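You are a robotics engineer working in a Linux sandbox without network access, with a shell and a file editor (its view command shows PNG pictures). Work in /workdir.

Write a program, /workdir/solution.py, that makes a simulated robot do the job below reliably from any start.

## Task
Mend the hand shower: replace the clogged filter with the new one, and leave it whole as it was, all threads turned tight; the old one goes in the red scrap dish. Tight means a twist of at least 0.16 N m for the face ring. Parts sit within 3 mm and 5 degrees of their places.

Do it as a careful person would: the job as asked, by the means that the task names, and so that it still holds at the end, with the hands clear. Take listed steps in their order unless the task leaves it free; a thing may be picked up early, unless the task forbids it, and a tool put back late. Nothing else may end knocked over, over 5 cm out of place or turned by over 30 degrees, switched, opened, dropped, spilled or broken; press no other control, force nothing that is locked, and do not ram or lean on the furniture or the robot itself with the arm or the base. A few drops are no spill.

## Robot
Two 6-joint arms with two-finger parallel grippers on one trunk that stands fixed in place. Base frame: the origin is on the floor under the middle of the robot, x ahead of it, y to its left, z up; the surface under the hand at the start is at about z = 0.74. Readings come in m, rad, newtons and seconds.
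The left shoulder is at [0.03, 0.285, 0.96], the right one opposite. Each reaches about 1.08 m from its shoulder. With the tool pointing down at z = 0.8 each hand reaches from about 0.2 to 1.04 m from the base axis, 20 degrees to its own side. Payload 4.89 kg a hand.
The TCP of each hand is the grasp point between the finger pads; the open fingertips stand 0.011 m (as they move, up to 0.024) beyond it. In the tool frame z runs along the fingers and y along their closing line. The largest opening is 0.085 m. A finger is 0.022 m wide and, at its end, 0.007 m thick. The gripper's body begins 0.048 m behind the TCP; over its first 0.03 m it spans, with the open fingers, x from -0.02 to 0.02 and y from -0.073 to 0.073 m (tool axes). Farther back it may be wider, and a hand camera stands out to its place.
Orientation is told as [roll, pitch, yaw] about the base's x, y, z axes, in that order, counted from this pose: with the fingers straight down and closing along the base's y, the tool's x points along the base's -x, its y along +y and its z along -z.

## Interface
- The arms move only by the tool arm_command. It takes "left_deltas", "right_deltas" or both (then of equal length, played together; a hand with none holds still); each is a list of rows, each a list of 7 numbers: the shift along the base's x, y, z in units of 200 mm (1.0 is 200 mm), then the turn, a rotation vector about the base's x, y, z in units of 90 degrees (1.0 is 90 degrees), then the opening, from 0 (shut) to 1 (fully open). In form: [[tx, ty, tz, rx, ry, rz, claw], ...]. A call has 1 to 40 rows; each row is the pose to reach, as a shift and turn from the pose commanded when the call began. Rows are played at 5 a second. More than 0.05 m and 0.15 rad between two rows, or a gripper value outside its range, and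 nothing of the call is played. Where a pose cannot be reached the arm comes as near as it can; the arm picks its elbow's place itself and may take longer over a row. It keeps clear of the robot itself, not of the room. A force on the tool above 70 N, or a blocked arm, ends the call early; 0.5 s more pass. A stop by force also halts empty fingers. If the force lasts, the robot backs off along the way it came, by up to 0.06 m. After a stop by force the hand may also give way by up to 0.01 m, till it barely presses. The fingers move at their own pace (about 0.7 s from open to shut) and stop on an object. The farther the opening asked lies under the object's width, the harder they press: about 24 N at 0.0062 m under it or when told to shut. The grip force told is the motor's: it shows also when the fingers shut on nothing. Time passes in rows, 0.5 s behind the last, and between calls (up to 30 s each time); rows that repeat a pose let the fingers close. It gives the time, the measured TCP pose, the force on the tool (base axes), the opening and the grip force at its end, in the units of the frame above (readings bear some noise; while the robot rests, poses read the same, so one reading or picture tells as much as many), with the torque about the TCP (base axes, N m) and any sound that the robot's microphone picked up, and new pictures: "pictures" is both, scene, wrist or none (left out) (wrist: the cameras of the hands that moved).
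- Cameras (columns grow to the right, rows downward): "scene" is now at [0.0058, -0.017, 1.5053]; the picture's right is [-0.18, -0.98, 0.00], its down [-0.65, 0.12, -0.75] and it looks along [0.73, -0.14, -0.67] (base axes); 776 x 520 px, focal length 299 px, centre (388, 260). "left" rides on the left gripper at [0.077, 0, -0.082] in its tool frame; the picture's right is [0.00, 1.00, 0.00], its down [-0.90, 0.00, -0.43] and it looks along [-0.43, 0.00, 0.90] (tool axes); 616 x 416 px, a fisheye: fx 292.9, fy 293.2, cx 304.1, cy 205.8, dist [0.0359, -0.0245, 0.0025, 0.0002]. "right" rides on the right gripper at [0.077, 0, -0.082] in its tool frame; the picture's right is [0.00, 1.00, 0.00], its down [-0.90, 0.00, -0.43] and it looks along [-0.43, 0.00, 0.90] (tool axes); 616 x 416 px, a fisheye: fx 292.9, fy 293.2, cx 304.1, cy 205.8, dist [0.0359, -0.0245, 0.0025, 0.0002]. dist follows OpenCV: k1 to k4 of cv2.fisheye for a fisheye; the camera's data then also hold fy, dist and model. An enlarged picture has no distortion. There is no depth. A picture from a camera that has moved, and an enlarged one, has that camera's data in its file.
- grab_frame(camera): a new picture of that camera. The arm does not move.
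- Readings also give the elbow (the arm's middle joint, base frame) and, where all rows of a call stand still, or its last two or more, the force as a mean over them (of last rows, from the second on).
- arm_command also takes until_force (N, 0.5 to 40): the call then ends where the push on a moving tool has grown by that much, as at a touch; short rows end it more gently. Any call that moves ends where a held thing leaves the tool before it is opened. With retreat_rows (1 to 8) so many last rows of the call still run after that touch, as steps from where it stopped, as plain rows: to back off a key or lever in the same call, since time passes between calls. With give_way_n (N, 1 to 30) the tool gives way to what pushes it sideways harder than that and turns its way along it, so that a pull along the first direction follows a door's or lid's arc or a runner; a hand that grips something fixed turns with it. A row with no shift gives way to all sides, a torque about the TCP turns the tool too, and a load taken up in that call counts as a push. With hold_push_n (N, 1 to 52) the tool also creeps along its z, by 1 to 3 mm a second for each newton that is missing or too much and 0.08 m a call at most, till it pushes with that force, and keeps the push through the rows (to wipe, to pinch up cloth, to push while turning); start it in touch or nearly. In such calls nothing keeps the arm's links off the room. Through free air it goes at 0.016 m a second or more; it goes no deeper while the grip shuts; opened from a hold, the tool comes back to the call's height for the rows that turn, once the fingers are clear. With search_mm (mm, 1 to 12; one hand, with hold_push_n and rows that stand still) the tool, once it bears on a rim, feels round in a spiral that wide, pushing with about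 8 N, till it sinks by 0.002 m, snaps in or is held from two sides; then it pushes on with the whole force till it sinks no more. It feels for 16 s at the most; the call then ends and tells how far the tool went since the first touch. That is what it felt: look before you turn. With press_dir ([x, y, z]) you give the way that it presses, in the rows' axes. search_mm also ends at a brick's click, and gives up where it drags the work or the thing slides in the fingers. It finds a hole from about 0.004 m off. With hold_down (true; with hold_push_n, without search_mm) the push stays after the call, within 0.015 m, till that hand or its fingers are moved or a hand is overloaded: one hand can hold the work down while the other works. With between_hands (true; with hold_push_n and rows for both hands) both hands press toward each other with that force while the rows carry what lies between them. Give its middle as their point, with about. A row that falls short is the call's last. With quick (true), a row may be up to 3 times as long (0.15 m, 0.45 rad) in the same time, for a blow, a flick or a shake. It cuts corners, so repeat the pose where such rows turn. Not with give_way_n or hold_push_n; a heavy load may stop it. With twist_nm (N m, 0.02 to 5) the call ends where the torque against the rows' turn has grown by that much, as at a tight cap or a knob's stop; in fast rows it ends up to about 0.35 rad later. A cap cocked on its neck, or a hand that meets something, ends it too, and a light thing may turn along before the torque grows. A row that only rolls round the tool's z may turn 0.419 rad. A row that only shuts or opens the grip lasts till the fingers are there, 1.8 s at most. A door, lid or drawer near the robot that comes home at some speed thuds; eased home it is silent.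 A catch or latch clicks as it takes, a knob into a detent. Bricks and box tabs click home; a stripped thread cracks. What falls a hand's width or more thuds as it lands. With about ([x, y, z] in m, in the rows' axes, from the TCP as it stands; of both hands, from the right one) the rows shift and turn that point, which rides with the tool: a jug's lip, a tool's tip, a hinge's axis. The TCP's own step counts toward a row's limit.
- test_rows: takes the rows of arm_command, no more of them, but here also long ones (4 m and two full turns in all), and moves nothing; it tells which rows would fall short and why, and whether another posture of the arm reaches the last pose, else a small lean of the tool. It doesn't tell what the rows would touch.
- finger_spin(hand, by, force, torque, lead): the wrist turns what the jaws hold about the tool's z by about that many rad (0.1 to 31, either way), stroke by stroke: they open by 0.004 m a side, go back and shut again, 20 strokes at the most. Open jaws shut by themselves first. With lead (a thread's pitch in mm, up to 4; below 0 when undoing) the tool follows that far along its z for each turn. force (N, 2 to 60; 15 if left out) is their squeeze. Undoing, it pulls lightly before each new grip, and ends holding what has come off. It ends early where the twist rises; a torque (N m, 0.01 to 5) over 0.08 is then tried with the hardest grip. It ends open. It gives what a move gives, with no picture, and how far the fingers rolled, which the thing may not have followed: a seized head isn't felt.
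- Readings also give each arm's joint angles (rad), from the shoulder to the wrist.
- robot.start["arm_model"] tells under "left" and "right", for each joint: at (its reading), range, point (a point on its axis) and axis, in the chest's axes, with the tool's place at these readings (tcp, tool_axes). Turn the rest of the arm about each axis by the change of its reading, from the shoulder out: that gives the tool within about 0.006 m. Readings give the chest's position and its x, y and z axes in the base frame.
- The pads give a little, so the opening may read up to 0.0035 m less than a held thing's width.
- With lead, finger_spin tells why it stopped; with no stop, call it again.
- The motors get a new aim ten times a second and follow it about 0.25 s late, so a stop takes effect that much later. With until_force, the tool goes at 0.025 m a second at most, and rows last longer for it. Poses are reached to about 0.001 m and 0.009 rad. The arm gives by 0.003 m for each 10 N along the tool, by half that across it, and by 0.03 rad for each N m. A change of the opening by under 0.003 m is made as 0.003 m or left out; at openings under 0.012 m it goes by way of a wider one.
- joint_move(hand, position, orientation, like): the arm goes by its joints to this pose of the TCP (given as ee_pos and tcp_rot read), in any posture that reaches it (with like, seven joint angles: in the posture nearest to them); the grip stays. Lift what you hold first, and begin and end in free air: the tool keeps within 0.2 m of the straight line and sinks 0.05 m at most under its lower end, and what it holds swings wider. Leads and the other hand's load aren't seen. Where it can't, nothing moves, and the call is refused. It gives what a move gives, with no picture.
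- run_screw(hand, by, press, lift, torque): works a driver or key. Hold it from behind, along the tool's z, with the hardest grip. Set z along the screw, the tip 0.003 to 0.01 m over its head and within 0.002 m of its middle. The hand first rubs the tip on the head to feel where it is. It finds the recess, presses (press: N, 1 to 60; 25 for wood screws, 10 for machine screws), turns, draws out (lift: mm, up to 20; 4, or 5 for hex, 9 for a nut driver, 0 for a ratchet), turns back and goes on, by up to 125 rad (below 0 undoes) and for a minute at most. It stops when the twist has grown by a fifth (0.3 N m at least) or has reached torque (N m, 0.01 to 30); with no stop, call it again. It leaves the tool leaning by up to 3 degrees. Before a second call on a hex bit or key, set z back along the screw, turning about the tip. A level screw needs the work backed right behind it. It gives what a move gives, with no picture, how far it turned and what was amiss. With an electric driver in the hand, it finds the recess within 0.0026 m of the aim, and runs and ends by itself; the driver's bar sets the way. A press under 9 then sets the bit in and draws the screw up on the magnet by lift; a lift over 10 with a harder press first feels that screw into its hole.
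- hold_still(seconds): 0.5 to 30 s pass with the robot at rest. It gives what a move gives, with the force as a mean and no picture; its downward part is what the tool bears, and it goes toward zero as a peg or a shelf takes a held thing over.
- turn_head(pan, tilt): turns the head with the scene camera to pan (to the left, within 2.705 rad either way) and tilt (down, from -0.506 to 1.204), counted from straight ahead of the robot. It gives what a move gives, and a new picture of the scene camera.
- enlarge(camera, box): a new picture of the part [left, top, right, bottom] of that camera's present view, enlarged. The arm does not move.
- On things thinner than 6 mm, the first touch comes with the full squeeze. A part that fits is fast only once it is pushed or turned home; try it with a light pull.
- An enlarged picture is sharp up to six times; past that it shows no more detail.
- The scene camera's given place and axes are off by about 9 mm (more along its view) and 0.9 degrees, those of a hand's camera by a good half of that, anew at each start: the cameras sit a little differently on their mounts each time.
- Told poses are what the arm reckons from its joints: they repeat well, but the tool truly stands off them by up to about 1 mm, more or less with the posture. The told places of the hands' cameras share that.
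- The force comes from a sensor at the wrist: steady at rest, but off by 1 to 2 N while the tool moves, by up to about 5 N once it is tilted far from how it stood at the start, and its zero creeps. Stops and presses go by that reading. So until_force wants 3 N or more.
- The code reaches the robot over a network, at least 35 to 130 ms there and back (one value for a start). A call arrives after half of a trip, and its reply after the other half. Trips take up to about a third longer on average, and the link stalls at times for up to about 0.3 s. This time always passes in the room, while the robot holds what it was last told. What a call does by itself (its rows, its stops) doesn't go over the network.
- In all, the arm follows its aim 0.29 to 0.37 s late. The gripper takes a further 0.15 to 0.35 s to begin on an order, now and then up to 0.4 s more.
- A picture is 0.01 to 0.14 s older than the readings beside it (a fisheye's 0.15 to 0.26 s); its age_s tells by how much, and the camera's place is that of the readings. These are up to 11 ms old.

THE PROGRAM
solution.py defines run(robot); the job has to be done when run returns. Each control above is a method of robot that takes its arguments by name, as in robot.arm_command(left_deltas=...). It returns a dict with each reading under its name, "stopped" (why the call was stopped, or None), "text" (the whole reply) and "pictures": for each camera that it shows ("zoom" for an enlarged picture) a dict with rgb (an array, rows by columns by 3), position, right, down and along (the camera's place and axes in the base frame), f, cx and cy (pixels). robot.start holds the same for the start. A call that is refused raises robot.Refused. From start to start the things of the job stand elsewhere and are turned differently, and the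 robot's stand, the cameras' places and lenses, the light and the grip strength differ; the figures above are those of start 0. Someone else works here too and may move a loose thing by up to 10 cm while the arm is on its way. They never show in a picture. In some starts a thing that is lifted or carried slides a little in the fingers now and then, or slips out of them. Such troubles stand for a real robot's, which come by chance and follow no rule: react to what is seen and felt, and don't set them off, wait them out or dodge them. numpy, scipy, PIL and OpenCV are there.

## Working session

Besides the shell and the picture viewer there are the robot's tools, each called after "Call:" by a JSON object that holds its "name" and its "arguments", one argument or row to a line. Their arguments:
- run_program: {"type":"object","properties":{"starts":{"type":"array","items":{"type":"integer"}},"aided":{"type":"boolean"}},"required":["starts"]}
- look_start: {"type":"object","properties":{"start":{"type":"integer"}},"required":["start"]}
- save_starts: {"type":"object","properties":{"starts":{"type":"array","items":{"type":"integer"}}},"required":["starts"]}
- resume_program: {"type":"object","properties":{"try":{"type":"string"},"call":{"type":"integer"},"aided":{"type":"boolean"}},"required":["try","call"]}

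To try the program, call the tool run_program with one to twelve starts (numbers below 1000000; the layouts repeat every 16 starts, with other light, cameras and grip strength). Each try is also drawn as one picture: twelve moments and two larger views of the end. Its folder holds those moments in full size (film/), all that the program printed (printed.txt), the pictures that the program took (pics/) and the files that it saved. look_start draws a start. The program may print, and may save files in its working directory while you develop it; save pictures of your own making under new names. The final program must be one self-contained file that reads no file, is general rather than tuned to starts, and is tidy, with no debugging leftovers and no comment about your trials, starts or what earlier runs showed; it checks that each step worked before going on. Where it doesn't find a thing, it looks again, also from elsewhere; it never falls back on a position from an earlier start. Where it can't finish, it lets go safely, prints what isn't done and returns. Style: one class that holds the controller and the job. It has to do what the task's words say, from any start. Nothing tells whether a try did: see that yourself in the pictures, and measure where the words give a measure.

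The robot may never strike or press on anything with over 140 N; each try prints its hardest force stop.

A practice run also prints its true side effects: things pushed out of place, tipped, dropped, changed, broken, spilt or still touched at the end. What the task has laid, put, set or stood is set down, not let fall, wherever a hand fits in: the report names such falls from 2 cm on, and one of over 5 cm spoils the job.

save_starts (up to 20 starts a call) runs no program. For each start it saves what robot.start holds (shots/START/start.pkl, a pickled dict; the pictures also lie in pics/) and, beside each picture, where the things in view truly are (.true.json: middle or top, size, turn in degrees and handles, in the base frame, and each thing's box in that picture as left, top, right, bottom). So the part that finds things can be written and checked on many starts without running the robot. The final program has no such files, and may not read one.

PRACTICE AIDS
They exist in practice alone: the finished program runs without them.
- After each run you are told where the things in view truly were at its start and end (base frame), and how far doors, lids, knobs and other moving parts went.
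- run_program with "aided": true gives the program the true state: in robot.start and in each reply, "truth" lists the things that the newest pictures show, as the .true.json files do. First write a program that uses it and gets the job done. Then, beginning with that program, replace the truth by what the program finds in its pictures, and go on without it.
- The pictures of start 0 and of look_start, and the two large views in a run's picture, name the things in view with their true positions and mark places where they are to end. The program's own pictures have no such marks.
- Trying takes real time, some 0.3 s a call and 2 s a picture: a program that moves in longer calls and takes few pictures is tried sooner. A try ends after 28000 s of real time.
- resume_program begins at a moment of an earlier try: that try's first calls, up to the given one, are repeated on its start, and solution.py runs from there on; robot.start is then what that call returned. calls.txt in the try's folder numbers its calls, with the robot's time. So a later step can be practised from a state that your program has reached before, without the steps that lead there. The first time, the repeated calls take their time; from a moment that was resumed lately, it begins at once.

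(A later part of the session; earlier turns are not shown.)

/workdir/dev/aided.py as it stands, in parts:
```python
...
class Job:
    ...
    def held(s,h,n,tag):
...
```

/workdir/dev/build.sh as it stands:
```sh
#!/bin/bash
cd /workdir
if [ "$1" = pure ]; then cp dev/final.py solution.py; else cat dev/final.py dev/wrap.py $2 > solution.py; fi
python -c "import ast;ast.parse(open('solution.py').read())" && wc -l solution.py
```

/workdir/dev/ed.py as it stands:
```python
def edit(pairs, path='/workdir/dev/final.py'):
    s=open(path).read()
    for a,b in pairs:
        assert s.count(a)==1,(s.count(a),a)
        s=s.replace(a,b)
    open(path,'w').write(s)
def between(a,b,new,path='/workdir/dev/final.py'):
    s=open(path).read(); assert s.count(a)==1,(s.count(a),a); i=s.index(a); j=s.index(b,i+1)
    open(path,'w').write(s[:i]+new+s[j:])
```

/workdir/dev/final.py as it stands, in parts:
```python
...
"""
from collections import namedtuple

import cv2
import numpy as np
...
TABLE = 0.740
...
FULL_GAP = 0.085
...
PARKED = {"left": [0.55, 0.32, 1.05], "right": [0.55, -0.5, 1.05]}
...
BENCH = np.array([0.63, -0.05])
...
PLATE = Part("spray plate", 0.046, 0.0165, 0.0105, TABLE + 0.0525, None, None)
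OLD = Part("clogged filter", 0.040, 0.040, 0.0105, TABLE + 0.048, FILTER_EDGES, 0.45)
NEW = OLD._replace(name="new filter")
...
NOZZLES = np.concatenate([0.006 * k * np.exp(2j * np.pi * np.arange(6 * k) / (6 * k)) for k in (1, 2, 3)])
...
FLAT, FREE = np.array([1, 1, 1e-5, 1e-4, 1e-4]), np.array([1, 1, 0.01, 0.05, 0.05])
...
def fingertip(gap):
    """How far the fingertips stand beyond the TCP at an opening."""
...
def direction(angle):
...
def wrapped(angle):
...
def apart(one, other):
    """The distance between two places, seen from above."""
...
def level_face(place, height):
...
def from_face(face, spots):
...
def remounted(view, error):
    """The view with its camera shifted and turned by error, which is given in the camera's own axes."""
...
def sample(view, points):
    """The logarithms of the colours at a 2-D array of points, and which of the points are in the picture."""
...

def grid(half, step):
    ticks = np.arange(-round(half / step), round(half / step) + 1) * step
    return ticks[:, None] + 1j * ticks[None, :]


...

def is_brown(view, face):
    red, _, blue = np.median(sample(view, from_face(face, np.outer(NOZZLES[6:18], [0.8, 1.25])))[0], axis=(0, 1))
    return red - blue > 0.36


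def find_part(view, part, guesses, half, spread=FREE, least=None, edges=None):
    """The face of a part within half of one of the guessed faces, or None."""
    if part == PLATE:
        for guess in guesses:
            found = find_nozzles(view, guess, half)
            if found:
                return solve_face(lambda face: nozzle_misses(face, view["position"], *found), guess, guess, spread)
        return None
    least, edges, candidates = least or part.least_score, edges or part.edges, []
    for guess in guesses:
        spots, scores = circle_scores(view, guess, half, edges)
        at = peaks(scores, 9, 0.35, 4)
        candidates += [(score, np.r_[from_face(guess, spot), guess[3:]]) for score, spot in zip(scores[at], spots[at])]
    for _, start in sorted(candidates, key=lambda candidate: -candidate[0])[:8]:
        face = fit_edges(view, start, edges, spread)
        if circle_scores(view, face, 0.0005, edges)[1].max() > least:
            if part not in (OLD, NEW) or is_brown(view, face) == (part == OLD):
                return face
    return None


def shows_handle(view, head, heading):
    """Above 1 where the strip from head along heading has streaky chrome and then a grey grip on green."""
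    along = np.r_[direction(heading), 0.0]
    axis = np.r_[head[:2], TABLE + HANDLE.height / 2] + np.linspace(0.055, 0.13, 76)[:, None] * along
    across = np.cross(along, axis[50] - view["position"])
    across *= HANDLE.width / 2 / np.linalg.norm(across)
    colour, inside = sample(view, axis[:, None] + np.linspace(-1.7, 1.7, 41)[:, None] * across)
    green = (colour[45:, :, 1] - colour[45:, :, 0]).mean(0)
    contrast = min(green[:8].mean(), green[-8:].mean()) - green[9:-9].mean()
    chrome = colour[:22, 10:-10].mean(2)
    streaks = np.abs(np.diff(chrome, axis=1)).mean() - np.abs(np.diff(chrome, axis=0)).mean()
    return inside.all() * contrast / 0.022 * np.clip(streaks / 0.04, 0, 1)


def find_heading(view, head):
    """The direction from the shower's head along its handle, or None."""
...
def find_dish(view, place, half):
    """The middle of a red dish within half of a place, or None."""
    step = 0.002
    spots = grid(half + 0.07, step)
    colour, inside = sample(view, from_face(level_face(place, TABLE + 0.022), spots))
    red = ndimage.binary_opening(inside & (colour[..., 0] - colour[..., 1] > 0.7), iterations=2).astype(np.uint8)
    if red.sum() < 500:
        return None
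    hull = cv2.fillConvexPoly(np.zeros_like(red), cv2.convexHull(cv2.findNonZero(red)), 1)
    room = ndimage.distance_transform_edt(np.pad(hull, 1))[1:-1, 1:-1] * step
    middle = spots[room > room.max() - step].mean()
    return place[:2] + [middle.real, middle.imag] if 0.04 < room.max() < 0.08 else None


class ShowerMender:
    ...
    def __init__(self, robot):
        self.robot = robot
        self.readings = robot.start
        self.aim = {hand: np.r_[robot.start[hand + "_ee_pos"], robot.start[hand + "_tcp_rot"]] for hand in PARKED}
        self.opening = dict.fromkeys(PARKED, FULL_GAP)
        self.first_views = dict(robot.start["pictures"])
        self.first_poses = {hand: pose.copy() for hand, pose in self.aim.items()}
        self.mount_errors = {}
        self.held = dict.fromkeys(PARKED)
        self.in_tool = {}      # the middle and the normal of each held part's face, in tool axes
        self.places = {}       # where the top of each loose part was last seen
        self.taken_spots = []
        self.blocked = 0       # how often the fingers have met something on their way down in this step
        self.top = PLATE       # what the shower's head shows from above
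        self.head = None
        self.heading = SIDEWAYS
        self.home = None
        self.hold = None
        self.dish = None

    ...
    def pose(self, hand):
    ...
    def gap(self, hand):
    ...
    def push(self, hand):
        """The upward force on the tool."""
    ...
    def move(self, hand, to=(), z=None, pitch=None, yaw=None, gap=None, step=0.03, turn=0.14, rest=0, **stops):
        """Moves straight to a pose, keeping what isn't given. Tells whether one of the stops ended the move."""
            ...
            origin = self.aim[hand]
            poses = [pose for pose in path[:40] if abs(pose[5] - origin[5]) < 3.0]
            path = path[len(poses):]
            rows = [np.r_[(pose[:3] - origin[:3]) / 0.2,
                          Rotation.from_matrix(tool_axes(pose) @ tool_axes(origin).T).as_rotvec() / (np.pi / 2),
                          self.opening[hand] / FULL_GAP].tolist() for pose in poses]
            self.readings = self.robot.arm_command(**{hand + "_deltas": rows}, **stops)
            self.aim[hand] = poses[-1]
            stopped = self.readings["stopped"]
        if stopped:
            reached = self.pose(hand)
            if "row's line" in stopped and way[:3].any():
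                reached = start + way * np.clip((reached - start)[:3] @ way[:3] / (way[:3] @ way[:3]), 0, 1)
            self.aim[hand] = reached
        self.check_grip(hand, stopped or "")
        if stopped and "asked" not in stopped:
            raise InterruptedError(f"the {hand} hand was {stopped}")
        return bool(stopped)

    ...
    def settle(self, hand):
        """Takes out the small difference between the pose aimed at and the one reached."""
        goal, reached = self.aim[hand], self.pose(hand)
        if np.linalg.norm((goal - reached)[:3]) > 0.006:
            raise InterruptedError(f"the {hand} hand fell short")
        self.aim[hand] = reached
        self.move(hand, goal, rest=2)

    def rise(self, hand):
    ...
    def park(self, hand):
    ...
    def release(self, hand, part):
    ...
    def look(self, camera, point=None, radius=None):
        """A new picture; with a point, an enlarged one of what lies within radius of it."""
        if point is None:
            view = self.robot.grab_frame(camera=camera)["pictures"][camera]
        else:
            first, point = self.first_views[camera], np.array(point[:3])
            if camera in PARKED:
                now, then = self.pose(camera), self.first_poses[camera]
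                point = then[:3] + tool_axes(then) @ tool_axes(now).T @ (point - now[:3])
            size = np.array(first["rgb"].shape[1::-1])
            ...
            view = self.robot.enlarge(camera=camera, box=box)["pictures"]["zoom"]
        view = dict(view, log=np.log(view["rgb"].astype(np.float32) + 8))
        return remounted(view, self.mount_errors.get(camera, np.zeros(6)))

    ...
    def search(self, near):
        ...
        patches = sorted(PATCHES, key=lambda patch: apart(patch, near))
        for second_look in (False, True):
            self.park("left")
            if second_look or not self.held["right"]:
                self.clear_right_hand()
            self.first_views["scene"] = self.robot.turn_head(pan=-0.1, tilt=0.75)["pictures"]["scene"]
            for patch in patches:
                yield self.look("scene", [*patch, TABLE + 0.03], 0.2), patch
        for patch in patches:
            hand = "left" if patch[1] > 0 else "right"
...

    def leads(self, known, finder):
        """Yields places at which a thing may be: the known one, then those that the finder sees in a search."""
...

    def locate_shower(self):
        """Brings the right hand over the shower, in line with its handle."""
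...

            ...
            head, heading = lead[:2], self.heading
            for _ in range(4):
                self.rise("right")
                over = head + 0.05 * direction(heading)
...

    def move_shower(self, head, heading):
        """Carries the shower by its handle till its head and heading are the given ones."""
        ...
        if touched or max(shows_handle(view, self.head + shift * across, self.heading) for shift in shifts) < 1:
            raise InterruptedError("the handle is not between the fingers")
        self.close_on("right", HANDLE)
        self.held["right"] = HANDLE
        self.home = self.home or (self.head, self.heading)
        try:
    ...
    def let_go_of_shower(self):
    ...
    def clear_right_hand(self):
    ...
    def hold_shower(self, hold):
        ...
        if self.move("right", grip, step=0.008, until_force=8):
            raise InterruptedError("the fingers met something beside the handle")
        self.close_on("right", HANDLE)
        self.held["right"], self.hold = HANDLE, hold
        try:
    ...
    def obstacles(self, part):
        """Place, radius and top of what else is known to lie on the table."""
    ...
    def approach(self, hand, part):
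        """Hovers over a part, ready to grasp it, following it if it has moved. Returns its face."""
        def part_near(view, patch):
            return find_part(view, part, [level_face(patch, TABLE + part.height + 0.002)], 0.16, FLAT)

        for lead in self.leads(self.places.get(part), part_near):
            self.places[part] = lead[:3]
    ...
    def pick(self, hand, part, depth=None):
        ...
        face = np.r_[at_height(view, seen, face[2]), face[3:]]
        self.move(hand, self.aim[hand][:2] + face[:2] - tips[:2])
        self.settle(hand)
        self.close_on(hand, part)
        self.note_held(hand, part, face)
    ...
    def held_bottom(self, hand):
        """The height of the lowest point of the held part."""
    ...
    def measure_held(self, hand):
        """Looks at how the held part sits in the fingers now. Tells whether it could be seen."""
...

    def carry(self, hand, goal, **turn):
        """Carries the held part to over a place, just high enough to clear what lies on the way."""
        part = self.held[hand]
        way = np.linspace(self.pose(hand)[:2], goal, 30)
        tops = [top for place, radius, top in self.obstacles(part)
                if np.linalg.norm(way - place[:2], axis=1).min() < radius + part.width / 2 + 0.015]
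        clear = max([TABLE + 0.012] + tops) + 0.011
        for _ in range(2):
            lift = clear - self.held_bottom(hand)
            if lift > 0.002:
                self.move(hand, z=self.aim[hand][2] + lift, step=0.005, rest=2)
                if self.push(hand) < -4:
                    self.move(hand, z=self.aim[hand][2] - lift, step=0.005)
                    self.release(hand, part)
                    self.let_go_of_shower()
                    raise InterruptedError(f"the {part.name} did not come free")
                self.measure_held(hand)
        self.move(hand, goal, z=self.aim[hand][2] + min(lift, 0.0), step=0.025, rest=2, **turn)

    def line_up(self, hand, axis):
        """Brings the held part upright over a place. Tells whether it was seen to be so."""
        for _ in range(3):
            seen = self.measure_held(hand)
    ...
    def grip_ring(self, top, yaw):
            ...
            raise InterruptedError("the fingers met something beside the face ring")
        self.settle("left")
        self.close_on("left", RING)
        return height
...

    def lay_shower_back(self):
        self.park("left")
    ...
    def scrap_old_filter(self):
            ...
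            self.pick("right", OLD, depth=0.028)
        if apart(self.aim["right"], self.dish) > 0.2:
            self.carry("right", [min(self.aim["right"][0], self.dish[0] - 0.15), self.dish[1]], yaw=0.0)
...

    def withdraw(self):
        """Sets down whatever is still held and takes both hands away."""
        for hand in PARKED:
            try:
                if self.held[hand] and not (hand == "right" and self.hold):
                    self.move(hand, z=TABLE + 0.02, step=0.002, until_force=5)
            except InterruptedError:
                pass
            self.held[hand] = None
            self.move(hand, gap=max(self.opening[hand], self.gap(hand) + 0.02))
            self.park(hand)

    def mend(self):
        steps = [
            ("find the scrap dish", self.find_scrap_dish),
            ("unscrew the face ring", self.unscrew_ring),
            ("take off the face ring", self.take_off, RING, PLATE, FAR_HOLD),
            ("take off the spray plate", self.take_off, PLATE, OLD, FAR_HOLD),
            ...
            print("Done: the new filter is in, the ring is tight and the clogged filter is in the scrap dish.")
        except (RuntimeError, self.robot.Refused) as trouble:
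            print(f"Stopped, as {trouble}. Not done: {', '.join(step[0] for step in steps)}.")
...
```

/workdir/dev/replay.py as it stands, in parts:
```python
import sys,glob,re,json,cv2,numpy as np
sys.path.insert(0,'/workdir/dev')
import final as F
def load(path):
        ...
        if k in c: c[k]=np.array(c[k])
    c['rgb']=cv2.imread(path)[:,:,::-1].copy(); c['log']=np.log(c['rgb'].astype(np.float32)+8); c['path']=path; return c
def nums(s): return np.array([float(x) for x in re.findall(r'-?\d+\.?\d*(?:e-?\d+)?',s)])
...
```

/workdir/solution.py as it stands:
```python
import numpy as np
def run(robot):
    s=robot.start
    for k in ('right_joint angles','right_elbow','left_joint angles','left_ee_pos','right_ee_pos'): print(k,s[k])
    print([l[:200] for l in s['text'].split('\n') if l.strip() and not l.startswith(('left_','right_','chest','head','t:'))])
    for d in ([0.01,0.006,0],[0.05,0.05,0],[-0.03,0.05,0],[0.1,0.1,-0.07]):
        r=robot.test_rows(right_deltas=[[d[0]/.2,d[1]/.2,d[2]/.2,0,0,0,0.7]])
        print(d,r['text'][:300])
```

```bash
cd /workdir && cat > /tmp/e3.py <<'EOF'
import sys; sys.path.insert(0,'/workdir/dev')
from ed import *
edit([
("from collections import namedtuple\n","from collections import namedtuple\nfrom contextlib import suppress\n"),
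("FILTER_EDGES, 0.45)","FILTER_EDGES, 0.55)"),
("""def grid(half, step):""",'''def with_logs(view, reference=0.0):
    return dict(view, log=np.log(view["rgb"].astype(np.float32) + 8) - reference)


def table_colour(view):
    """The colour of the table's near side, against which a camera's other colours are told."""
    spots = np.linspace(-0.12, 0.12, 20)[:, None] + 1j * np.linspace(-0.6, 0.6, 80)
    colour, inside = sample(with_logs(view), from_face(level_face(BENCH, TABLE), spots))
    return np.median(colour[inside], 0)


def grid(half, step):'''),
("""            if part not in (OLD, NEW) or is_brown(view, face) == (part == OLD):""",
 """            if part not in (OLD, NEW) or shows_filter(view, face, part):"""),
("colour[..., 1] > 0.7)","colour[..., 1] > 0.75)"),
("""        self.mount_errors = {}
""","""        self.table_colours = {camera: table_colour(view) for camera, view in self.first_views.items()}
        self.mount_errors = {}
"""),
("""        view = dict(view, log=np.log(view["rgb"].astype(np.float32) + 8))
        return remounted(view, self.mount_errors.get(camera, np.zeros(6)))""",
"""        return remounted(with_logs(view, self.table_colours[camera]), self.mount_errors.get(camera, np.zeros(6)))"""),
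("""            stopped = self.readings["stopped"]
        if stopped:
""","""            stopped = self.readings["stopped"]
            if "out of reach" in self.readings["text"]:
                self.aim[hand], path = self.pose(hand), []
        if stopped:
"""),
("""        goal, reached = self.aim[hand], self.pose(hand)
        if np.linalg.norm((goal - reached)[:3]) > 0.006:
            raise InterruptedError(f"the {hand} hand fell short")
        self.aim[hand] = reached
        self.move(hand, goal, rest=2)
""","""        goal, self.aim[hand] = self.aim[hand], self.pose(hand)
        if np.linalg.norm((goal - self.aim[hand])[:3]) > 0.006:
            raise InterruptedError(f"the {hand} hand fell short")
        self.move(hand, goal, rest=2)
"""),
("""            raise InterruptedError("the handle is not between the fingers")
        self.close_on""","""            raise InterruptedError("the handle is not between the fingers")
        self.settle("right")
        self.close_on"""),
("""            raise InterruptedError("the fingers met something beside the handle")
        self.close_on""","""            raise InterruptedError("the fingers met something beside the handle")
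        self.settle("right")
        self.close_on"""),
("""        except (RuntimeError, self.robot.Refused) as trouble:""","""        except (RuntimeError, InterruptedError, self.robot.Refused) as trouble:"""),
("""            ("find the scrap dish", self.find_scrap_dish),
""","""            ("find the scrap dish", self.find_scrap_dish),
            ("find the new filter", self.find_new_filter),
"""),
("""    def lay_shower_back(self):""","""    def find_new_filter(self):
        face = next(self.leads(None, lambda view, patch: find_standing(view, NEW, patch)), None)
        if face is None:
            raise RuntimeError("the new filter was not found")
        self.places[NEW] = face[:3]

    def lay_shower_back(self):"""),
("""        def part_near(view, patch):
            return find_part(view, part, [level_face(patch, TABLE + part.height + 0.002)], 0.16, FLAT)

        for lead in self.leads(self.places.get(part), part_near):""",
"""        for lead in self.leads(self.places.get(part), lambda view, patch: find_standing(view, part, patch)):"""),
("""def shows_handle(view, head, heading):""",'''def find_standing(view, part, patch):
    """The face of a part that stands on a patch of the table, or None."""
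    return find_part(view, part, [level_face(patch, TABLE + part.height + 0.002)], 0.16, FLAT)


def shows_handle(view, head, heading):'''),
])
between("def is_brown(view, face):","def find_part(",'''def shows_filter(view, face, part):
    """Whether a face is as plain as a filter's top, and brown or white as that filter is."""
    colour = sample(view, from_face(face, np.outer(NOZZLES[6:18], [0.8, 1.25])))[0]
    red, _, blue = np.median(colour, axis=(0, 1))
    return colour.mean(2).std() < 0.32 and (red - blue > 0.3) == (part == OLD)


''')
between("        for second_look in (False, True):","        for patch in patches:\n            hand =",'''        for second_look in (False, True):
            self.first_views["scene"] = self.robot.turn_head(pan=-0.1, tilt=0.75)["pictures"]["scene"]
            for patch in patches:
                self.park("left")
                if second_look or not self.held["right"]:
                    self.clear_right_hand()
                yield self.look("scene", [*patch, TABLE + 0.03], 0.2), patch
''')
between("    def locate_shower(self):","    def move_shower(",'''    def find_head(self, view, place, half=0.16):
        return find_part(view, self.top, [level_face(place, self.top.fitted)], half, FLAT)

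    def spot_shower(self, head):
        """The shower's head and heading as the right hand sees them near a place; None for what isn't seen."""
        for close in (True, False):
            view = self.look("right", [*self.aim["right"][:2], TABLE + 0.03], 0.13) if close else self.look("right")
            face = self.find_head(view, head, 0.05 if close else 0.14)
            heading = None if face is None else find_heading(view, face)
            if heading is not None:
                break
        return face, heading

    def locate_shower(self):
        """Brings the right hand over the shower, in line with its handle."""
        self.park("left")
        for lead in self.leads(self.head, self.find_head):
            head, heading = lead[:2], self.heading
            for _ in range(4):
                self.rise("right")
                over = head + 0.05 * direction(heading)
                self.move("right", [*over, TABLE + 0.145, 0.0, 0.0, heading], gap=FULL_GAP, rest=2)
                face, seen = self.spot_shower(head)
                if face is None:
                    break
                steady = seen is not None and apart(face, head) < 0.012 and abs(seen - heading) < 0.12
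                head, heading = face[:2], wrapped(heading + 2.0) if seen is None else seen
                if steady:
                    self.head, self.heading = head, heading
                    return
        raise RuntimeError("the hand shower was not found")

''')
between("    def carry(self, hand, goal, **turn):","    def line_up(",'''    def carry(self, hand, goal, **turn):
        """Carries the held part to over a place, low, but so that it clears what lies on the way if it slides."""
        part = self.held[hand]
        way = np.linspace(self.pose(hand)[:2], goal, 30)
        tops = [top for place, radius, top in self.obstacles(part)
                if np.linalg.norm(way - place[:2], axis=1).min() < radius + part.width / 2 + 0.015]
        margin = np.clip(fingertip(part.width) - self.in_tool[hand][0][2], 0.011, 0.02)
        clear = max([TABLE + 0.023] + [top + margin for top in tops])
        for _ in range(3):
            lift = clear - self.held_bottom(hand)
            if lift < 0.002:
                break
            self.move(hand, z=self.aim[hand][2] + lift, step=0.005, rest=2)
            if self.push(hand) < -4:
                self.move(hand, z=self.aim[hand][2] - lift, step=0.005)
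                self.release(hand, part)
                self.let_go_of_shower()
                raise InterruptedError(f"the {part.name} did not come free")
            self.measure_held(hand)
        self.move(hand, goal, z=self.aim[hand][2] + clear - self.held_bottom(hand), step=0.025, rest=2, **turn)

''')
between("""        if apart(self.aim["right"], self.dish) > 0.2:""","        for _ in range(4):\n            yaw, pitch = outward",'''        if apart(self.aim["right"], self.dish) > 0.25:
            before = self.dish - [0.2, 0.0]
            self.carry("right", [min(self.aim["right"][0], before[0]), before[1]], yaw=0.0)
            self.carry("right", before)
            self.measure_held("right")
''')
between("    def withdraw(self):","    def mend(self):",'''    def withdraw(self):
        """Sets down whatever is still held and takes both hands away."""
        for hand in PARKED:
            if self.held[hand] and not (hand == "right" and self.hold):
                with suppress(InterruptedError):
                    self.move(hand, z=TABLE + 0.02, step=0.002, until_force=5)
            self.held[hand] = None
            with suppress(InterruptedError):
                self.move(hand, gap=max(self.opening[hand], self.gap(hand) + 0.02))
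                self.park(hand)

''')
EOF
python /tmp/e3.py && sed -i "s/c\['log'\]=np.log(c\['rgb'\].astype(np.float32)+8)/c['log']=np.log(c['rgb'].astype(np.float32)+8)/" dev/replay.py && dev/build.sh dev; grep -n "def settle" -A8 dev/final.py
```

```text
1079 solution.py
420:    def settle(self, hand):
421-        """Takes out the small difference between the pose aimed at and the one reached."""
422-        goal, self.aim[hand] = self.aim[hand], self.pose(hand)
423-        if np.linalg.norm((goal - self.aim[hand])[:3]) > 0.006:
424-            raise InterruptedError(f"the {hand} hand fell short")
425-        self.move(hand, goal, rest=2)
426-
427-    def rise(self, hand):
428-        if self.aim[hand][2] < TRAVEL - 0.001:
```

```bash
cd /workdir && cat > /tmp/e4.py <<'EOF'
import sys; sys.path.insert(0,'/workdir/dev')
from ed import *
between("    def settle(self, hand):","    def rise(self, hand):",'''    def settle(self, hand, to):
        """Goes the last bit to a pose, reckoned from the pose reached rather than the one aimed at."""
        goal = np.r_[to, self.aim[hand][len(to):]]
        self.aim[hand] = self.pose(hand)
        self.move(hand, goal, rest=2)
        if np.linalg.norm((goal - self.pose(hand))[:3]) > 0.004:
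            raise InterruptedError(f"the {hand} hand fell short")

''')
edit([
("""fingers")
        self.settle("right")""","""fingers")
        self.settle("right", grip)"""),
("""handle")
        self.settle("right")""","""handle")
        self.settle("right", grip)"""),
("""        self.move(hand, self.aim[hand][:2] + face[:2] - tips[:2])
        self.settle(hand)
""","""        self.settle(hand, grip + [*(face[:2] - tips[:2]), 0.0])
"""),
("""rest=1)
            self.settle(hand)""","""rest=1)
            self.settle(hand, pose)"""),
("""        self.settle("left")
""","""        self.settle("left", [*self.head, height])
"""),
])
EOF
python /tmp/e4.py && dev/build.sh dev; grep -n "settle(" dev/final.py
```

```text
1079 solution.py
420:    def settle(self, hand, to):
580:        self.settle("right", grip)
623:        self.settle("right", grip)
740:        self.settle(hand, grip + [*(face[:2] - tips[:2]), 0.0])
804:            self.settle(hand, pose)
843:        self.settle("left", [*self.head, height])
```

Call:
{"name": "run_program", "arguments": {
  "starts": [25,31,33,34,35,36,37,38,39,40,41,42]
}}

```text
start 25: the program ran to its end; ended at 622 s after 370 calls; force stops 0; side effects: none; picture: runs/025_start25/film.png
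truly, at the start (base frame, m): hand shower middle [0.762, -0.188, 0.758], turned -41.0 degrees; new filter middle [0.865, 0.121, 0.765], turned -18.0 degrees; spray plate middle [0.708, -0.141, 0.784], turned -41.0 degrees; face ring middle [0.708, -0.141, 0.775], turned -41.0 degrees; red scrap dish top [0.88, -0.414, 0.744], turned -86.0 degrees; red scrap dish middle [0.88, -0.414, 0.752], turned -86.0 degrees; spares tray middle [0.86, 0.082, 0.745], turned -91.0 degrees
truly, at the end (base frame, m): hand shower middle [0.765, -0.18, 0.758], turned -41.0 degrees; new filter middle [0.712, -0.132, 0.768], turned -38.0 degrees; spray plate middle [0.712, -0.132, 0.784], turned -30.0 degrees; face ring middle [0.711, -0.132, 0.775], turned -42.0 degrees; clogged filter middle [0.864, -0.41, 0.764], turned -124.0 degrees; red scrap dish top [0.88, -0.414, 0.744], turned -86.0 degrees; blue pyjama top middle [0.843, 0.479, 0.776], its own corners (two of the hem, then the upper outer ends) [[0.764, 0.475, 0.745], [0.836, 0.483, 0.745], [0.892, 0.381, 0.745], [0.788, 0.556, 0.745]], the middle of its top edge [0.927, 0.456, 0.749], 20% lying open; wash tub middle [0.84, 0.47, 0.785], turned -90.0 degrees
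Trying again: the clogged filter slipped out of the fingers.
Done: the new filter is in, the ring is tight and the clogged filter is in the scrap dish.

start 31: the program ran to its end; ended at 625 s after 361 calls; force stops 0; side effects: none; picture: runs/025_start31/film.png
truly, at the start (base frame, m): hand shower middle [0.895, -0.212, 0.758], turned -89.0 degrees; new filter middle [0.843, 0.111, 0.765], turned 19.0 degrees; spray plate middle [0.893, -0.14, 0.784], turned -89.0 degrees; face ring middle [0.893, -0.14, 0.775], turned -89.0 degrees; red scrap dish top [0.848, -0.443, 0.744], turned -115.0 degrees; red scrap dish middle [0.848, -0.443, 0.752], turned -115.0 degrees
truly, at the end (base frame, m): hand shower middle [0.896, -0.214, 0.758], turned -89.0 degrees; new filter middle [0.895, -0.142, 0.768], turned -50.0 degrees; spray plate middle [0.894, -0.142, 0.784], turned -87.0 degrees; face ring middle [0.895, -0.142, 0.775], turned -89.0 degrees; clogged filter middle [0.828, -0.445, 0.764], turned -125.0 degrees; red scrap dish top [0.848, -0.443, 0.744], turned -115.0 degrees; red scrap dish middle [0.848, -0.443, 0.752], turned -115.0 degrees; blue pyjama top middle [0.843, 0.479, 0.776], its own corners (two of the hem, then the upper outer ends) [[0.764, 0.475, 0.745], [0.836, 0.483, 0.745], [0.892, 0.381, 0.745], [0.788, 0.556, 0.745]], the middle of its top edge [0.927, 0.456, 0.749], 20% lying open; wash tub middle [0.84, 0.47, 0.785], turned -90.0 degrees
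Trying again: the clogged filter slipped out of the fingers.
Done: the new filter is in, the ring is tight and the clogged filter is in the scrap dish.

start 33: the program ran to its end; ended at 643 s after 364 calls; force stops 0; side effects: none; picture: runs/025_start33/film.png
truly, at the start (base frame, m): hand shower middle [0.9, -0.205, 0.758], turned -101.0 degrees; new filter middle [0.867, 0.064, 0.765], turned 23.0 degrees; spray plate middle [0.914, -0.135, 0.784], turned -101.0 degrees; face ring middle [0.914, -0.135, 0.775], turned -101.0 degrees; red scrap dish top [0.923, -0.407, 0.744], turned -84.0 degrees
truly, at the end (base frame, m): hand shower middle [0.899, -0.205, 0.758], turned -101.0 degrees; new filter middle [0.913, -0.135, 0.768], turned -54.0 degrees; spray plate middle [0.913, -0.135, 0.784], turned -95.0 degrees; face ring middle [0.912, -0.135, 0.775], turned -100.0 degrees; clogged filter middle [0.895, -0.399, 0.764], turned -135.0 degrees; red scrap dish top [0.923, -0.407, 0.744], turned -84.0 degrees; blue pyjama top middle [0.843, 0.479, 0.776], its own corners (two of the hem, then the upper outer ends) [[0.764, 0.475, 0.745], [0.836, 0.483, 0.745], [0.892, 0.381, 0.745], [0.788, 0.556, 0.745]], the middle of its top edge [0.927, 0.456, 0.749], 20% lying open; wash tub middle [0.84, 0.47, 0.785], turned -90.0 degrees
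Trying again: the spray plate is not between the fingers.
Done: the new filter is in, the ring is tight and the clogged filter is in the scrap dish.

start 34: the program ran to its end; ended at 636 s after 363 calls; force stops 0; side effects: none; picture: runs/025_start34/film.png
truly, at the start (base frame, m): hand shower middle [0.839, -0.174, 0.758], turned -117.0 degrees; new filter middle [0.828, 0.116, 0.765], turned -18.0 degrees; spray plate middle [0.871, -0.11, 0.784], turned -117.0 degrees; face ring middle [0.871, -0.11, 0.775], turned -117.0 degrees; red scrap dish top [0.907, -0.404, 0.744], turned -84.0 degrees; spares tray middle [0.862, 0.088, 0.745], turned -86.0 degrees; red scrap dish middle [0.907, -0.404, 0.752], turned -84.0 degrees; wash tub middle [0.84, 0.47, 0.785], turned -90.0 degrees; blue pyjama top middle [0.843, 0.479, 0.776], its own corners (two of the hem, then the upper outer ends) [[0.764, 0.475, 0.745], [0.836, 0.483, 0.745], [0.892, 0.381, 0.745], [0.788, 0.556, 0.745]], the middle of its top edge [0.927, 0.456, 0.749], 20% lying open
truly, at the end (base frame, m): hand shower middle [0.841, -0.174, 0.758], turned -117.0 degrees; new filter middle [0.873, -0.11, 0.768], turned -109.0 degrees; spray plate middle [0.873, -0.11, 0.784], turned -111.0 degrees; face ring middle [0.873, -0.109, 0.775], turned -127.0 degrees; clogged filter middle [0.892, -0.404, 0.764], turned -128.0 degrees; red scrap dish top [0.907, -0.404, 0.744], turned -84.0 degrees; blue pyjama top middle [0.843, 0.479, 0.776], its own corners (two of the hem, then the upper outer ends) [[0.764, 0.475, 0.745], [0.836, 0.483, 0.745], [0.892, 0.381, 0.745], [0.788, 0.556, 0.745]], the middle of its top edge [0.927, 0.456, 0.749], 20% lying open; wash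 tub middle [0.84, 0.47, 0.785], turned -90.0 degrees
Trying again: the new filter is not between the fingers.
Done: the new filter is in, the ring is tight and the clogged filter is in the scrap dish.

start 35: the program ran to its end; ended at 620 s after 365 calls; force stops 0; side effects: none; picture: runs/025_start35/film.png
truly, at the start (base frame, m): hand shower middle [0.754, -0.085, 0.758], turned -102.0 degrees; new filter middle [0.814, 0.128, 0.765], turned -104.0 degrees; spray plate middle [0.769, -0.015, 0.784], turned -102.0 degrees; face ring middle [0.769, -0.015, 0.775], turned -102.0 degrees; red scrap dish top [0.882, -0.355, 0.744], turned -107.0 degrees
truly, at the end (base frame, m): hand shower middle [0.758, -0.088, 0.758], turned -102.0 degrees; new filter middle [0.773, -0.017, 0.769], turned 175.0 degrees; spray plate middle [0.773, -0.018, 0.785], turned 71.0 degrees; face ring middle [0.773, -0.018, 0.775], turned -105.0 degrees; clogged filter middle [0.856, -0.363, 0.764], turned -127.0 degrees; red scrap dish top [0.882, -0.355, 0.744], turned -107.0 degrees; spares tray middle [0.849, 0.193, 0.745], turned -88.0 degrees
Trying again: the handle slipped out of the fingers.
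Done: the new filter is in, the ring is tight and the clogged filter is in the scrap dish.

start 36: the program ran to its end; ended at 637 s after 385 calls; force stops 0; side effects: none; picture: runs/025_start36/film.png
truly, at the start (base frame, m): hand shower middle [0.831, -0.239, 0.758], turned -89.0 degrees; new filter middle [0.86, 0.071, 0.765], turned -22.0 degrees; spray plate middle [0.829, -0.167, 0.784], turned -89.0 degrees; face ring middle [0.829, -0.167, 0.775], turned -89.0 degrees; red scrap dish top [0.916, -0.464, 0.744], turned -118.0 degrees; spares tray middle [0.901, 0.048, 0.745], turned -74.0 degrees
truly, at the end (base frame, m): hand shower middle [0.823, -0.238, 0.758], turned -89.0 degrees; new filter middle [0.823, -0.166, 0.768], turned -88.0 degrees; spray plate middle [0.823, -0.167, 0.784], turned -101.0 degrees; face ring middle [0.822, -0.166, 0.775], turned -90.0 degrees; clogged filter middle [0.89, -0.468, 0.764], turned -125.0 degrees; red scrap dish top [0.916, -0.464, 0.744], turned -118.0 degrees
Trying again: the handle slipped out of the fingers.
Trying again: the clogged filter slipped out of the fingers.
Done: the new filter is in, the ring is tight and the clogged filter is in the scrap dish.

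start 37: the program ran to its end; ended at 651 s after 365 calls; force stops 0; side effects: none; picture: runs/025_start37/film.png
truly, at the start (base frame, m): hand shower middle [0.871, -0.188, 0.758], turned -77.0 degrees; new filter middle [0.884, 0.03, 0.765], turned -77.0 degrees; spray plate middle [0.855, -0.118, 0.784], turned -77.0 degrees; face ring middle [0.855, -0.118, 0.775], turned -77.0 degrees; red scrap dish top [0.979, -0.411, 0.744], turned -71.0 degrees; spares tray middle [0.907, 0.102, 0.745], turned -95.0 degrees
truly, at the end (base frame, m): hand shower middle [0.865, -0.187, 0.758], turned -76.0 degrees; new filter middle [0.848, -0.117, 0.768], turned -109.0 degrees; spray plate middle [0.848, -0.117, 0.784], turned -78.0 degrees; face ring middle [0.847, -0.117, 0.775], turned -77.0 degrees; clogged filter middle [0.958, -0.41, 0.764], turned -130.0 degrees; red scrap dish top [0.979, -0.411, 0.744], turned -71.0 degrees
Trying again: the new filter slipped out of the fingers.
Done: the new filter is in, the ring is tight and the clogged filter is in the scrap dish.

start 38: the program ran to its end; ended at 665 s after 393 calls; force stops 0; side effects: none; picture: runs/025_start38/film.png
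truly, at the start (base frame, m): hand shower middle [0.913, -0.195, 0.758], turned -62.0 degrees; new filter middle [0.897, 0.045, 0.765], turned 78.0 degrees; spray plate middle [0.88, -0.131, 0.784], turned -62.0 degrees; face ring middle [0.88, -0.131, 0.775], turned -62.0 degrees; red scrap dish top [0.902, -0.405, 0.744], turned -110.0 degrees; spares tray middle [0.855, 0.095, 0.745], turned -72.0 degrees; wash tub middle [0.84, 0.47, 0.785], turned -90.0 degrees; blue pyjama top middle [0.843, 0.479, 0.776], its own corners (two of the hem, then the upper outer ends) [[0.764, 0.475, 0.745], [0.836, 0.483, 0.745], [0.892, 0.381, 0.745], [0.788, 0.556, 0.745]], the middle of its top edge [0.927, 0.456, 0.749], 20% lying open
truly, at the end (base frame, m): hand shower middle [0.912, -0.19, 0.758], turned -63.0 degrees; new filter middle [0.878, -0.126, 0.768], turned 41.0 degrees; spray plate middle [0.879, -0.126, 0.784], turned -65.0 degrees; face ring middle [0.878, -0.126, 0.775], turned -64.0 degrees; clogged filter middle [0.868, -0.414, 0.764], turned -114.0 degrees; red scrap dish top [0.902, -0.405, 0.744], turned -110.0 degrees; blue pyjama top middle [0.843, 0.479, 0.776], its own corners (two of the hem, then the upper outer ends) [[0.764, 0.475, 0.745], [0.836, 0.483, 0.745], [0.892, 0.381, 0.745], [0.788, 0.556, 0.745]], the middle of its top edge [0.927, 0.456, 0.749], 20% lying open; wash tub middle [0.84, 0.47, 0.785], turned -90.0 degrees
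Trying again: the clogged filter slipped out of the fingers.
Done: the new filter is in, the ring is tight and the clogged filter is in the scrap dish.

start 39: the program ran to its end; ended at 599 s after 350 calls; force stops 0; side effects: none; picture: runs/025_start39/film.png
truly, at the start (base frame, m): hand shower middle [0.773, -0.144, 0.758], turned -50.0 degrees; new filter middle [0.847, 0.092, 0.765], turned 60.0 degrees; spray plate middle [0.727, -0.089, 0.784], turned -50.0 degrees; face ring middle [0.727, -0.089, 0.775], turned -50.0 degrees; red scrap dish top [0.86, -0.355, 0.744], turned -110.0 degrees; red scrap dish middle [0.86, -0.355, 0.752], turned -110.0 degrees
truly, at the end (base frame, m): hand shower middle [0.771, -0.139, 0.758], turned -50.0 degrees; new filter middle [0.726, -0.083, 0.768], turned 26.0 degrees; spray plate middle [0.726, -0.083, 0.784], turned -53.0 degrees; face ring middle [0.725, -0.084, 0.775], turned -51.0 degrees; clogged filter middle [0.846, -0.357, 0.764], turned -124.0 degrees; red scrap dish top [0.86, -0.355, 0.744], turned -110.0 degrees; blue pyjama top middle [0.843, 0.479, 0.776], its own corners (two of the hem, then the upper outer ends) [[0.764, 0.475, 0.745], [0.836, 0.483, 0.745], [0.892, 0.381, 0.745], [0.788, 0.556, 0.745]], the middle of its top edge [0.927, 0.456, 0.749], 20% lying open; wash tub middle [0.84, 0.47, 0.785], turned -90.0 degrees
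Done: the new filter is in, the ring is tight and the clogged filter is in the scrap dish.

start 40: the program ran to its end; ended at 591 s after 354 calls; force stops 0; side effects: none; picture: runs/025_start40/film.png
truly, at the start (base frame, m): hand shower middle [0.764, -0.183, 0.758], turned -96.0 degrees; new filter middle [0.808, 0.093, 0.765], turned -174.0 degrees; spray plate middle [0.772, -0.111, 0.784], turned -96.0 degrees; face ring middle [0.772, -0.111, 0.775], turned -96.0 degrees; red scrap dish top [0.85, -0.41, 0.744], turned -107.0 degrees; spares tray middle [0.841, 0.069, 0.745], turned -97.0 degrees
truly, at the end (base frame, m): hand shower middle [0.767, -0.185, 0.758], turned -94.0 degrees; new filter middle [0.773, -0.113, 0.768], turned 116.0 degrees; spray plate middle [0.772, -0.114, 0.784], turned -87.0 degrees; face ring middle [0.773, -0.113, 0.775], turned -88.0 degrees; clogged filter middle [0.828, -0.411, 0.764], turned -129.0 degrees; red scrap dish top [0.85, -0.41, 0.744], turned -107.0 degrees; blue pyjama top middle [0.843, 0.479, 0.776], its own corners (two of the hem, then the upper outer ends) [[0.764, 0.475, 0.745], [0.836, 0.483, 0.745], [0.892, 0.381, 0.745], [0.788, 0.556, 0.745]], the middle of its top edge [0.927, 0.456, 0.749], 20% lying open; wash tub middle [0.84, 0.47, 0.785], turned -90.0 degrees; red scrap dish middle [0.85, -0.41, 0.752], turned -107.0 degrees
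Done: the new filter is in, the ring is tight and the clogged filter is in the scrap dish.

start 41: the program ran to its end; ended at 676 s after 388 calls; force stops 0; side effects: none; picture: runs/025_start41/film.png
truly, at the start (base frame, m): hand shower middle [0.762, -0.188, 0.758], turned -41.0 degrees; new filter middle [0.865, 0.121, 0.765], turned -18.0 degrees; spray plate middle [0.708, -0.141, 0.784], turned -41.0 degrees; face ring middle [0.708, -0.141, 0.775], turned -41.0 degrees; red scrap dish top [0.88, -0.414, 0.744], turned -86.0 degrees; spares tray middle [0.86, 0.082, 0.745], turned -91.0 degrees; wash tub middle [0.84, 0.47, 0.785], turned -90.0 degrees; blue pyjama top middle [0.843, 0.479, 0.776], its own corners (two of the hem, then the upper outer ends) [[0.764, 0.475, 0.745], [0.836, 0.483, 0.745], [0.892, 0.381, 0.745], [0.788, 0.556, 0.745]], the middle of its top edge [0.927, 0.456, 0.749], 20% lying open
truly, at the end (base frame, m): hand shower middle [0.765, -0.187, 0.758], turned -41.0 degrees; new filter middle [0.711, -0.138, 0.768], turned -26.0 degrees; spray plate middle [0.711, -0.139, 0.784], turned -39.0 degrees; face ring middle [0.71, -0.139, 0.775], turned 104.0 degrees; clogged filter middle [0.865, -0.416, 0.764], turned -125.0 degrees; red scrap dish top [0.88, -0.414, 0.744], turned -86.0 degrees; blue pyjama top middle [0.843, 0.479, 0.776], its own corners (two of the hem, then the upper outer ends) [[0.764, 0.475, 0.745], [0.836, 0.483, 0.745], [0.892, 0.381, 0.745], [0.788, 0.556, 0.745]], the middle of its top edge [0.927, 0.456, 0.749], 20% lying open; wash tub middle [0.84, 0.47, 0.785], turned -90.0 degrees
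Trying again: the handle slipped out of the fingers.
Trying again: the clogged filter slipped out of the fingers.
Done: the new filter is in, the ring is tight and the clogged filter is in the scrap dish.

start 42: the program ran to its end; ended at 604 s after 350 calls; force stops 0; side effects: none; picture: runs/025_start42/film.png
truly, at the start (base frame, m): hand shower middle [0.819, -0.185, 0.758], turned -115.0 degrees; new filter middle [0.899, 0.094, 0.765], turned -175.0 degrees; spray plate middle [0.85, -0.119, 0.784], turned -115.0 degrees; face ring middle [0.85, -0.119, 0.775], turned -115.0 degrees; red scrap dish top [0.908, -0.427, 0.744], turned -94.0 degrees; spares tray middle [0.865, 0.072, 0.745], turned -88.0 degrees
truly, at the end (base frame, m): hand shower middle [0.819, -0.182, 0.758], turned -115.0 degrees; new filter middle [0.851, -0.117, 0.768], turned 91.0 degrees; spray plate middle [0.851, -0.116, 0.784], turned -113.0 degrees; face ring middle [0.85, -0.117, 0.775], turned -118.0 degrees; clogged filter middle [0.891, -0.424, 0.764], turned -131.0 degrees; red scrap dish top [0.908, -0.427, 0.744], turned -94.0 degrees; blue pyjama top middle [0.843, 0.479, 0.776], its own corners (two of the hem, then the upper outer ends) [[0.764, 0.475, 0.745], [0.836, 0.483, 0.745], [0.892, 0.381, 0.745], [0.788, 0.556, 0.745]], the middle of its top edge [0.927, 0.456, 0.749], 20% lying open; wash tub middle [0.84, 0.47, 0.785], turned -90.0 degrees
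Done: the new filter is in, the ring is tight and the clogged filter is in the scrap dish.
```

```bash
cd /workdir; python dev/summ.py 025; for s in 25 31 35 36 37 38 41; do echo == $s; grep -B2 -E "left the tool" runs/025_start$s/log.txt | grep -v "<!" | grep -E " \. |in_tool|carry" | cut -c1-125; done; awk '/> put_on new/{f=1} /> lay_shower_back/{f=0} f' runs/025_start35/log.txt | grep -E "find_part|> put_on|> tighten|stopped" | cut -c1-125
```

```text
025_start25 filter 0.4; plate 1.1; ring 0.3 | Tz 0.41 | retries at ['332']
025_start31 filter 0.2; plate 0.6; ring -0.1 | Tz 0.66 | retries at ['154']
025_start33 filter 0.0; plate 0.7; ring 1.1 | Tz 0.4 | retries at ['202']
025_start34 filter 9.5; plate 0.5; ring 0.2 | Tz 0.59 | retries at ['172']
025_start35 filter -0.2; plate 0.3; ring -0.2 | Tz 0.44 | retries at ['315']
025_start36 filter -0.0; plate 0.1; ring -0.4 | Tz 0.46 | retries at ['319', '349']
025_start37 filter 20.7; plate 0.5; ring 0.1 | Tz 0.44 | retries at ['179']
025_start38 filter -0.4; filter 0.0; plate 0.8; ring 0.0 | Tz 0.36 | retries at ['163']
025_start39 filter 0.1; plate 0.8; ring 0.1 | Tz 0.38 | retries at []
025_start40 filter -0.4; plate -0.1; ring 5.6 | Tz 0.88 | retries at []
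025_start41 filter -0.6; plate 0.2; ring 1.3 | Tz 0.36 | retries at ['24', '173']
025_start42 filter -0.5; plate 0.1; ring -0.4 | Tz 0.5 | retries at []
== 25
331   . r 577.1 [533.1, -421.6, 800.6] [0.003, -0.002, 0.004] F [-1.2, -1.5, -1.6] Tz 0.0 g 0.04 
331  > carry right [ 0.6955 -0.4213]
332   . r 578.6 [650.2, -421.4, 800.0] [0.002, 0.007, 0.003] F [-0.9, -1.1, -1.0] Tz 0.01 g 0.0 stopped in row 6 (right hand)
== 31
153   > carry left [ 0.535 -0.005]
154    . l 266.8 [631.4, -46.1, 830.4] [0.002, -0.003, -1.571] F [-0.7, 0.3, 0.3] Tz -0.02 g 0.0 stopped in row 7 (left hand)
== 35
313   . r 547.6 [630.8, -144.7, 765.5] [-0.005, 0.005, -1.572] F [-0.2, 0.7, 0.3] Tz 0.03 g 0.0548 
314   . r 549.3 [630.7, -144.6, 765.4] [-0.003, 0.005, -1.572] F [-0.7, 1.4, 0.3] Tz 0.07 g 0.0244 
315   . r 550.7 [630.4, -144.6, 796.0] [-0.003, 0.002, -1.572] F [0.1, 1.6, -0.5] Tz 0.01 g 0.0 stopped in row 4 (right hand)
== 36
317   . r 543.5 [629.4, -147.5, 765.4] [0.002, 0.007, -1.571] F [-0.1, 0.6, 0.1] Tz -0.01 g 0.0243 
318   . r 545.0 [629.1, -147.9, 796.2] [0.002, 0.003, -1.571] F [-0.3, 0.2, -2.4] Tz -0.04 g 0.0243 
319   . r 546.5 [727.5, -207.4, 796.1] [-0.005, 0.011, -1.564] F [-0.5, 0.1, 0.0] Tz 0.0 g 0.0 stopped in row 6 (right hand):
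348   . r 591.4 [534.4, -457.8, 797.8] [-0.001, 0.0, 0.011] F [-0.3, 0.6, -0.5] Tz -0.02 g 0.0395 
348  > carry right [ 0.7388 -0.4574]
349   . r 592.9 [631.5, -457.6, 798.2] [-0.002, 0.003, 0.008] F [-0.3, -0.4, 0.2] Tz -0.01 g 0.0 stopped in row 5 (right hand
== 37
178    in_tool [-0.7915 -0.2296 13.3058] [-0.1354  0.0025 -0.9908]
179    . l 309.8 [655.0, 49.4, 816.3] [0.002, -0.136, -1.568] F [0.3, 0.0, -0.7] Tz 0.0 g 0.0093 stopped in row 11 (left hand
== 38
163    . l 279.4 [534.5, -5.1, 804.1] [0.002, -0.005, -1.572] F [0.0, 0.6, 0.1] Tz 0.02 g 0.0157 stopped in row 9 (left hand)
== 41
22    . r 23.5 [782.6, -202.9, 766.2] [-0.002, 0.0, -0.71] F [1.0, 0.4, 0.5] Tz 0.0 g 0.0244 
23    . r 25.2 [782.5, -203.0, 796.9] [0.001, -0.002, -0.71] F [1.1, 0.1, -2.2] Tz 0.01 g 0.0244 
24    . r 27.1 [638.4, -150.5, 796.8] [0.007, 0.0, -1.513] F [0.5, 0.4, 0.3] Tz 0.01 g 0.0 stopped in row 7 (right hand): the
172   > carry left [ 0.535 -0.005]
173    . l 304.7 [631.4, -50.9, 821.6] [0.002, 0.004, -1.571] F [-0.3, -0.4, -0.5] Tz -0.02 g 0.0284 stopped in row 5 (left h
163 > put_on new filter
166    = find_part new filter [ 0.8131  0.1287  0.7859 -0.0001  0.014 ]
168    = find_part new filter [ 0.8127  0.1287  0.786  -0.0009  0.0134]
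171   = find_part new filter [0.813  0.1291 0.7853 0.0007 0.0159]
175    = find_part new filter [0.8128 0.1282 0.8266 0.0056 0.0007]
177    = find_part new filter [ 0.6278 -0.0476  0.8272  0.0012 -0.0052]
181   . l 300.7 [630.2, -46.0, 799.6] [0.002, -0.002, -1.569] F [-0.1, 0.2, -0.4] Tz 0.02 g 0.0397 stopped in row 8 (left han
182  . l 303.1 [630.5, -46.2, 799.6] [0.002, -0.002, -1.569] F [-0.3, 0.4, 1.5] Tz 0.01 g 0.0397 stopped in row 8 (left hand)
185  = find_part new filter [ 0.6299 -0.0467  0.7884  0.0128  0.0033]
185 > put_on spray plate
193    = find_part new filter [ 0.6297 -0.0467  0.7884  0.0151  0.0024]
196    = find_part spray plate [ 0.6405  0.1491  0.7562 -0.0005  0.0034]
199   = find_part spray plate [ 0.6405  0.1493  0.7568  0.004  -0.0011]
203    = find_part spray plate [ 0.64    0.1493  0.8156  0.0079 -0.0022]
205    = find_part spray plate [ 0.6289 -0.047   0.8158  0.0096  0.0003]
209   . l 340.5 [630.5, -47.3, 803.0] [0.0, 0.0, -1.571] F [-0.3, 0.6, 0.4] Tz 0.02 g 0.0455 stopped in row 8 (left hand): th
210  . l 342.3 [630.7, -47.5, 803.0] [0.0, 0.0, -1.571] F [0.3, 0.5, 0.4] Tz 0.03 g 0.0455 stopped in row 6 (left hand): the 
213  = find_part spray plate [ 0.6303 -0.0475  0.7924 -0.0003 -0.0004]
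213 > put_on face ring
216    = find_part face ring [0.5447 0.1257 0.7574 0.0022 0.0042]
219   = find_part face ring [0.5448 0.1255 0.7571 0.0009 0.0034]
223    = find_part face ring [0.5443 0.1257 0.8216 0.001  0.0037]
225    = find_part face ring [ 0.6292 -0.0464  0.823   0.0047  0.0051]
229   . l 370.2 [629.7, -47.6, 795.9] [-0.002, -0.005, -1.571] F [0.0, 0.1, 0.6] Tz 0.01 g 0.0589 stopped in row 8 (left hand
230  . l 372.0 [629.7, -47.7, 795.9] [-0.002, -0.005, -1.571] F [0.3, -0.3, 0.4] Tz -0.01 g 0.0589 stopped in row 6 (left han
233  = find_part face ring [ 0.6293 -0.0472  0.7906  0.0054  0.008 ]
233 > tighten_ring
235   = find_part face ring [ 0.6293 -0.0471  0.7907  0.0049  0.0084]
277  . l 501.3 [629.7, -47.1, 789.5] [-0.003, 0.0, -1.248] F [-0.2, 0.3, 0.6] Tz -0.12 g 0.0589 stopped in row 12 (left hand)
301   = find_part face ring [ 0.6291 -0.0471  0.7831 -0.0002  0.009 ]
303   = find_part spray plate [ 0.629  -0.0472  0.7928 -0.0016  0.0009]
```

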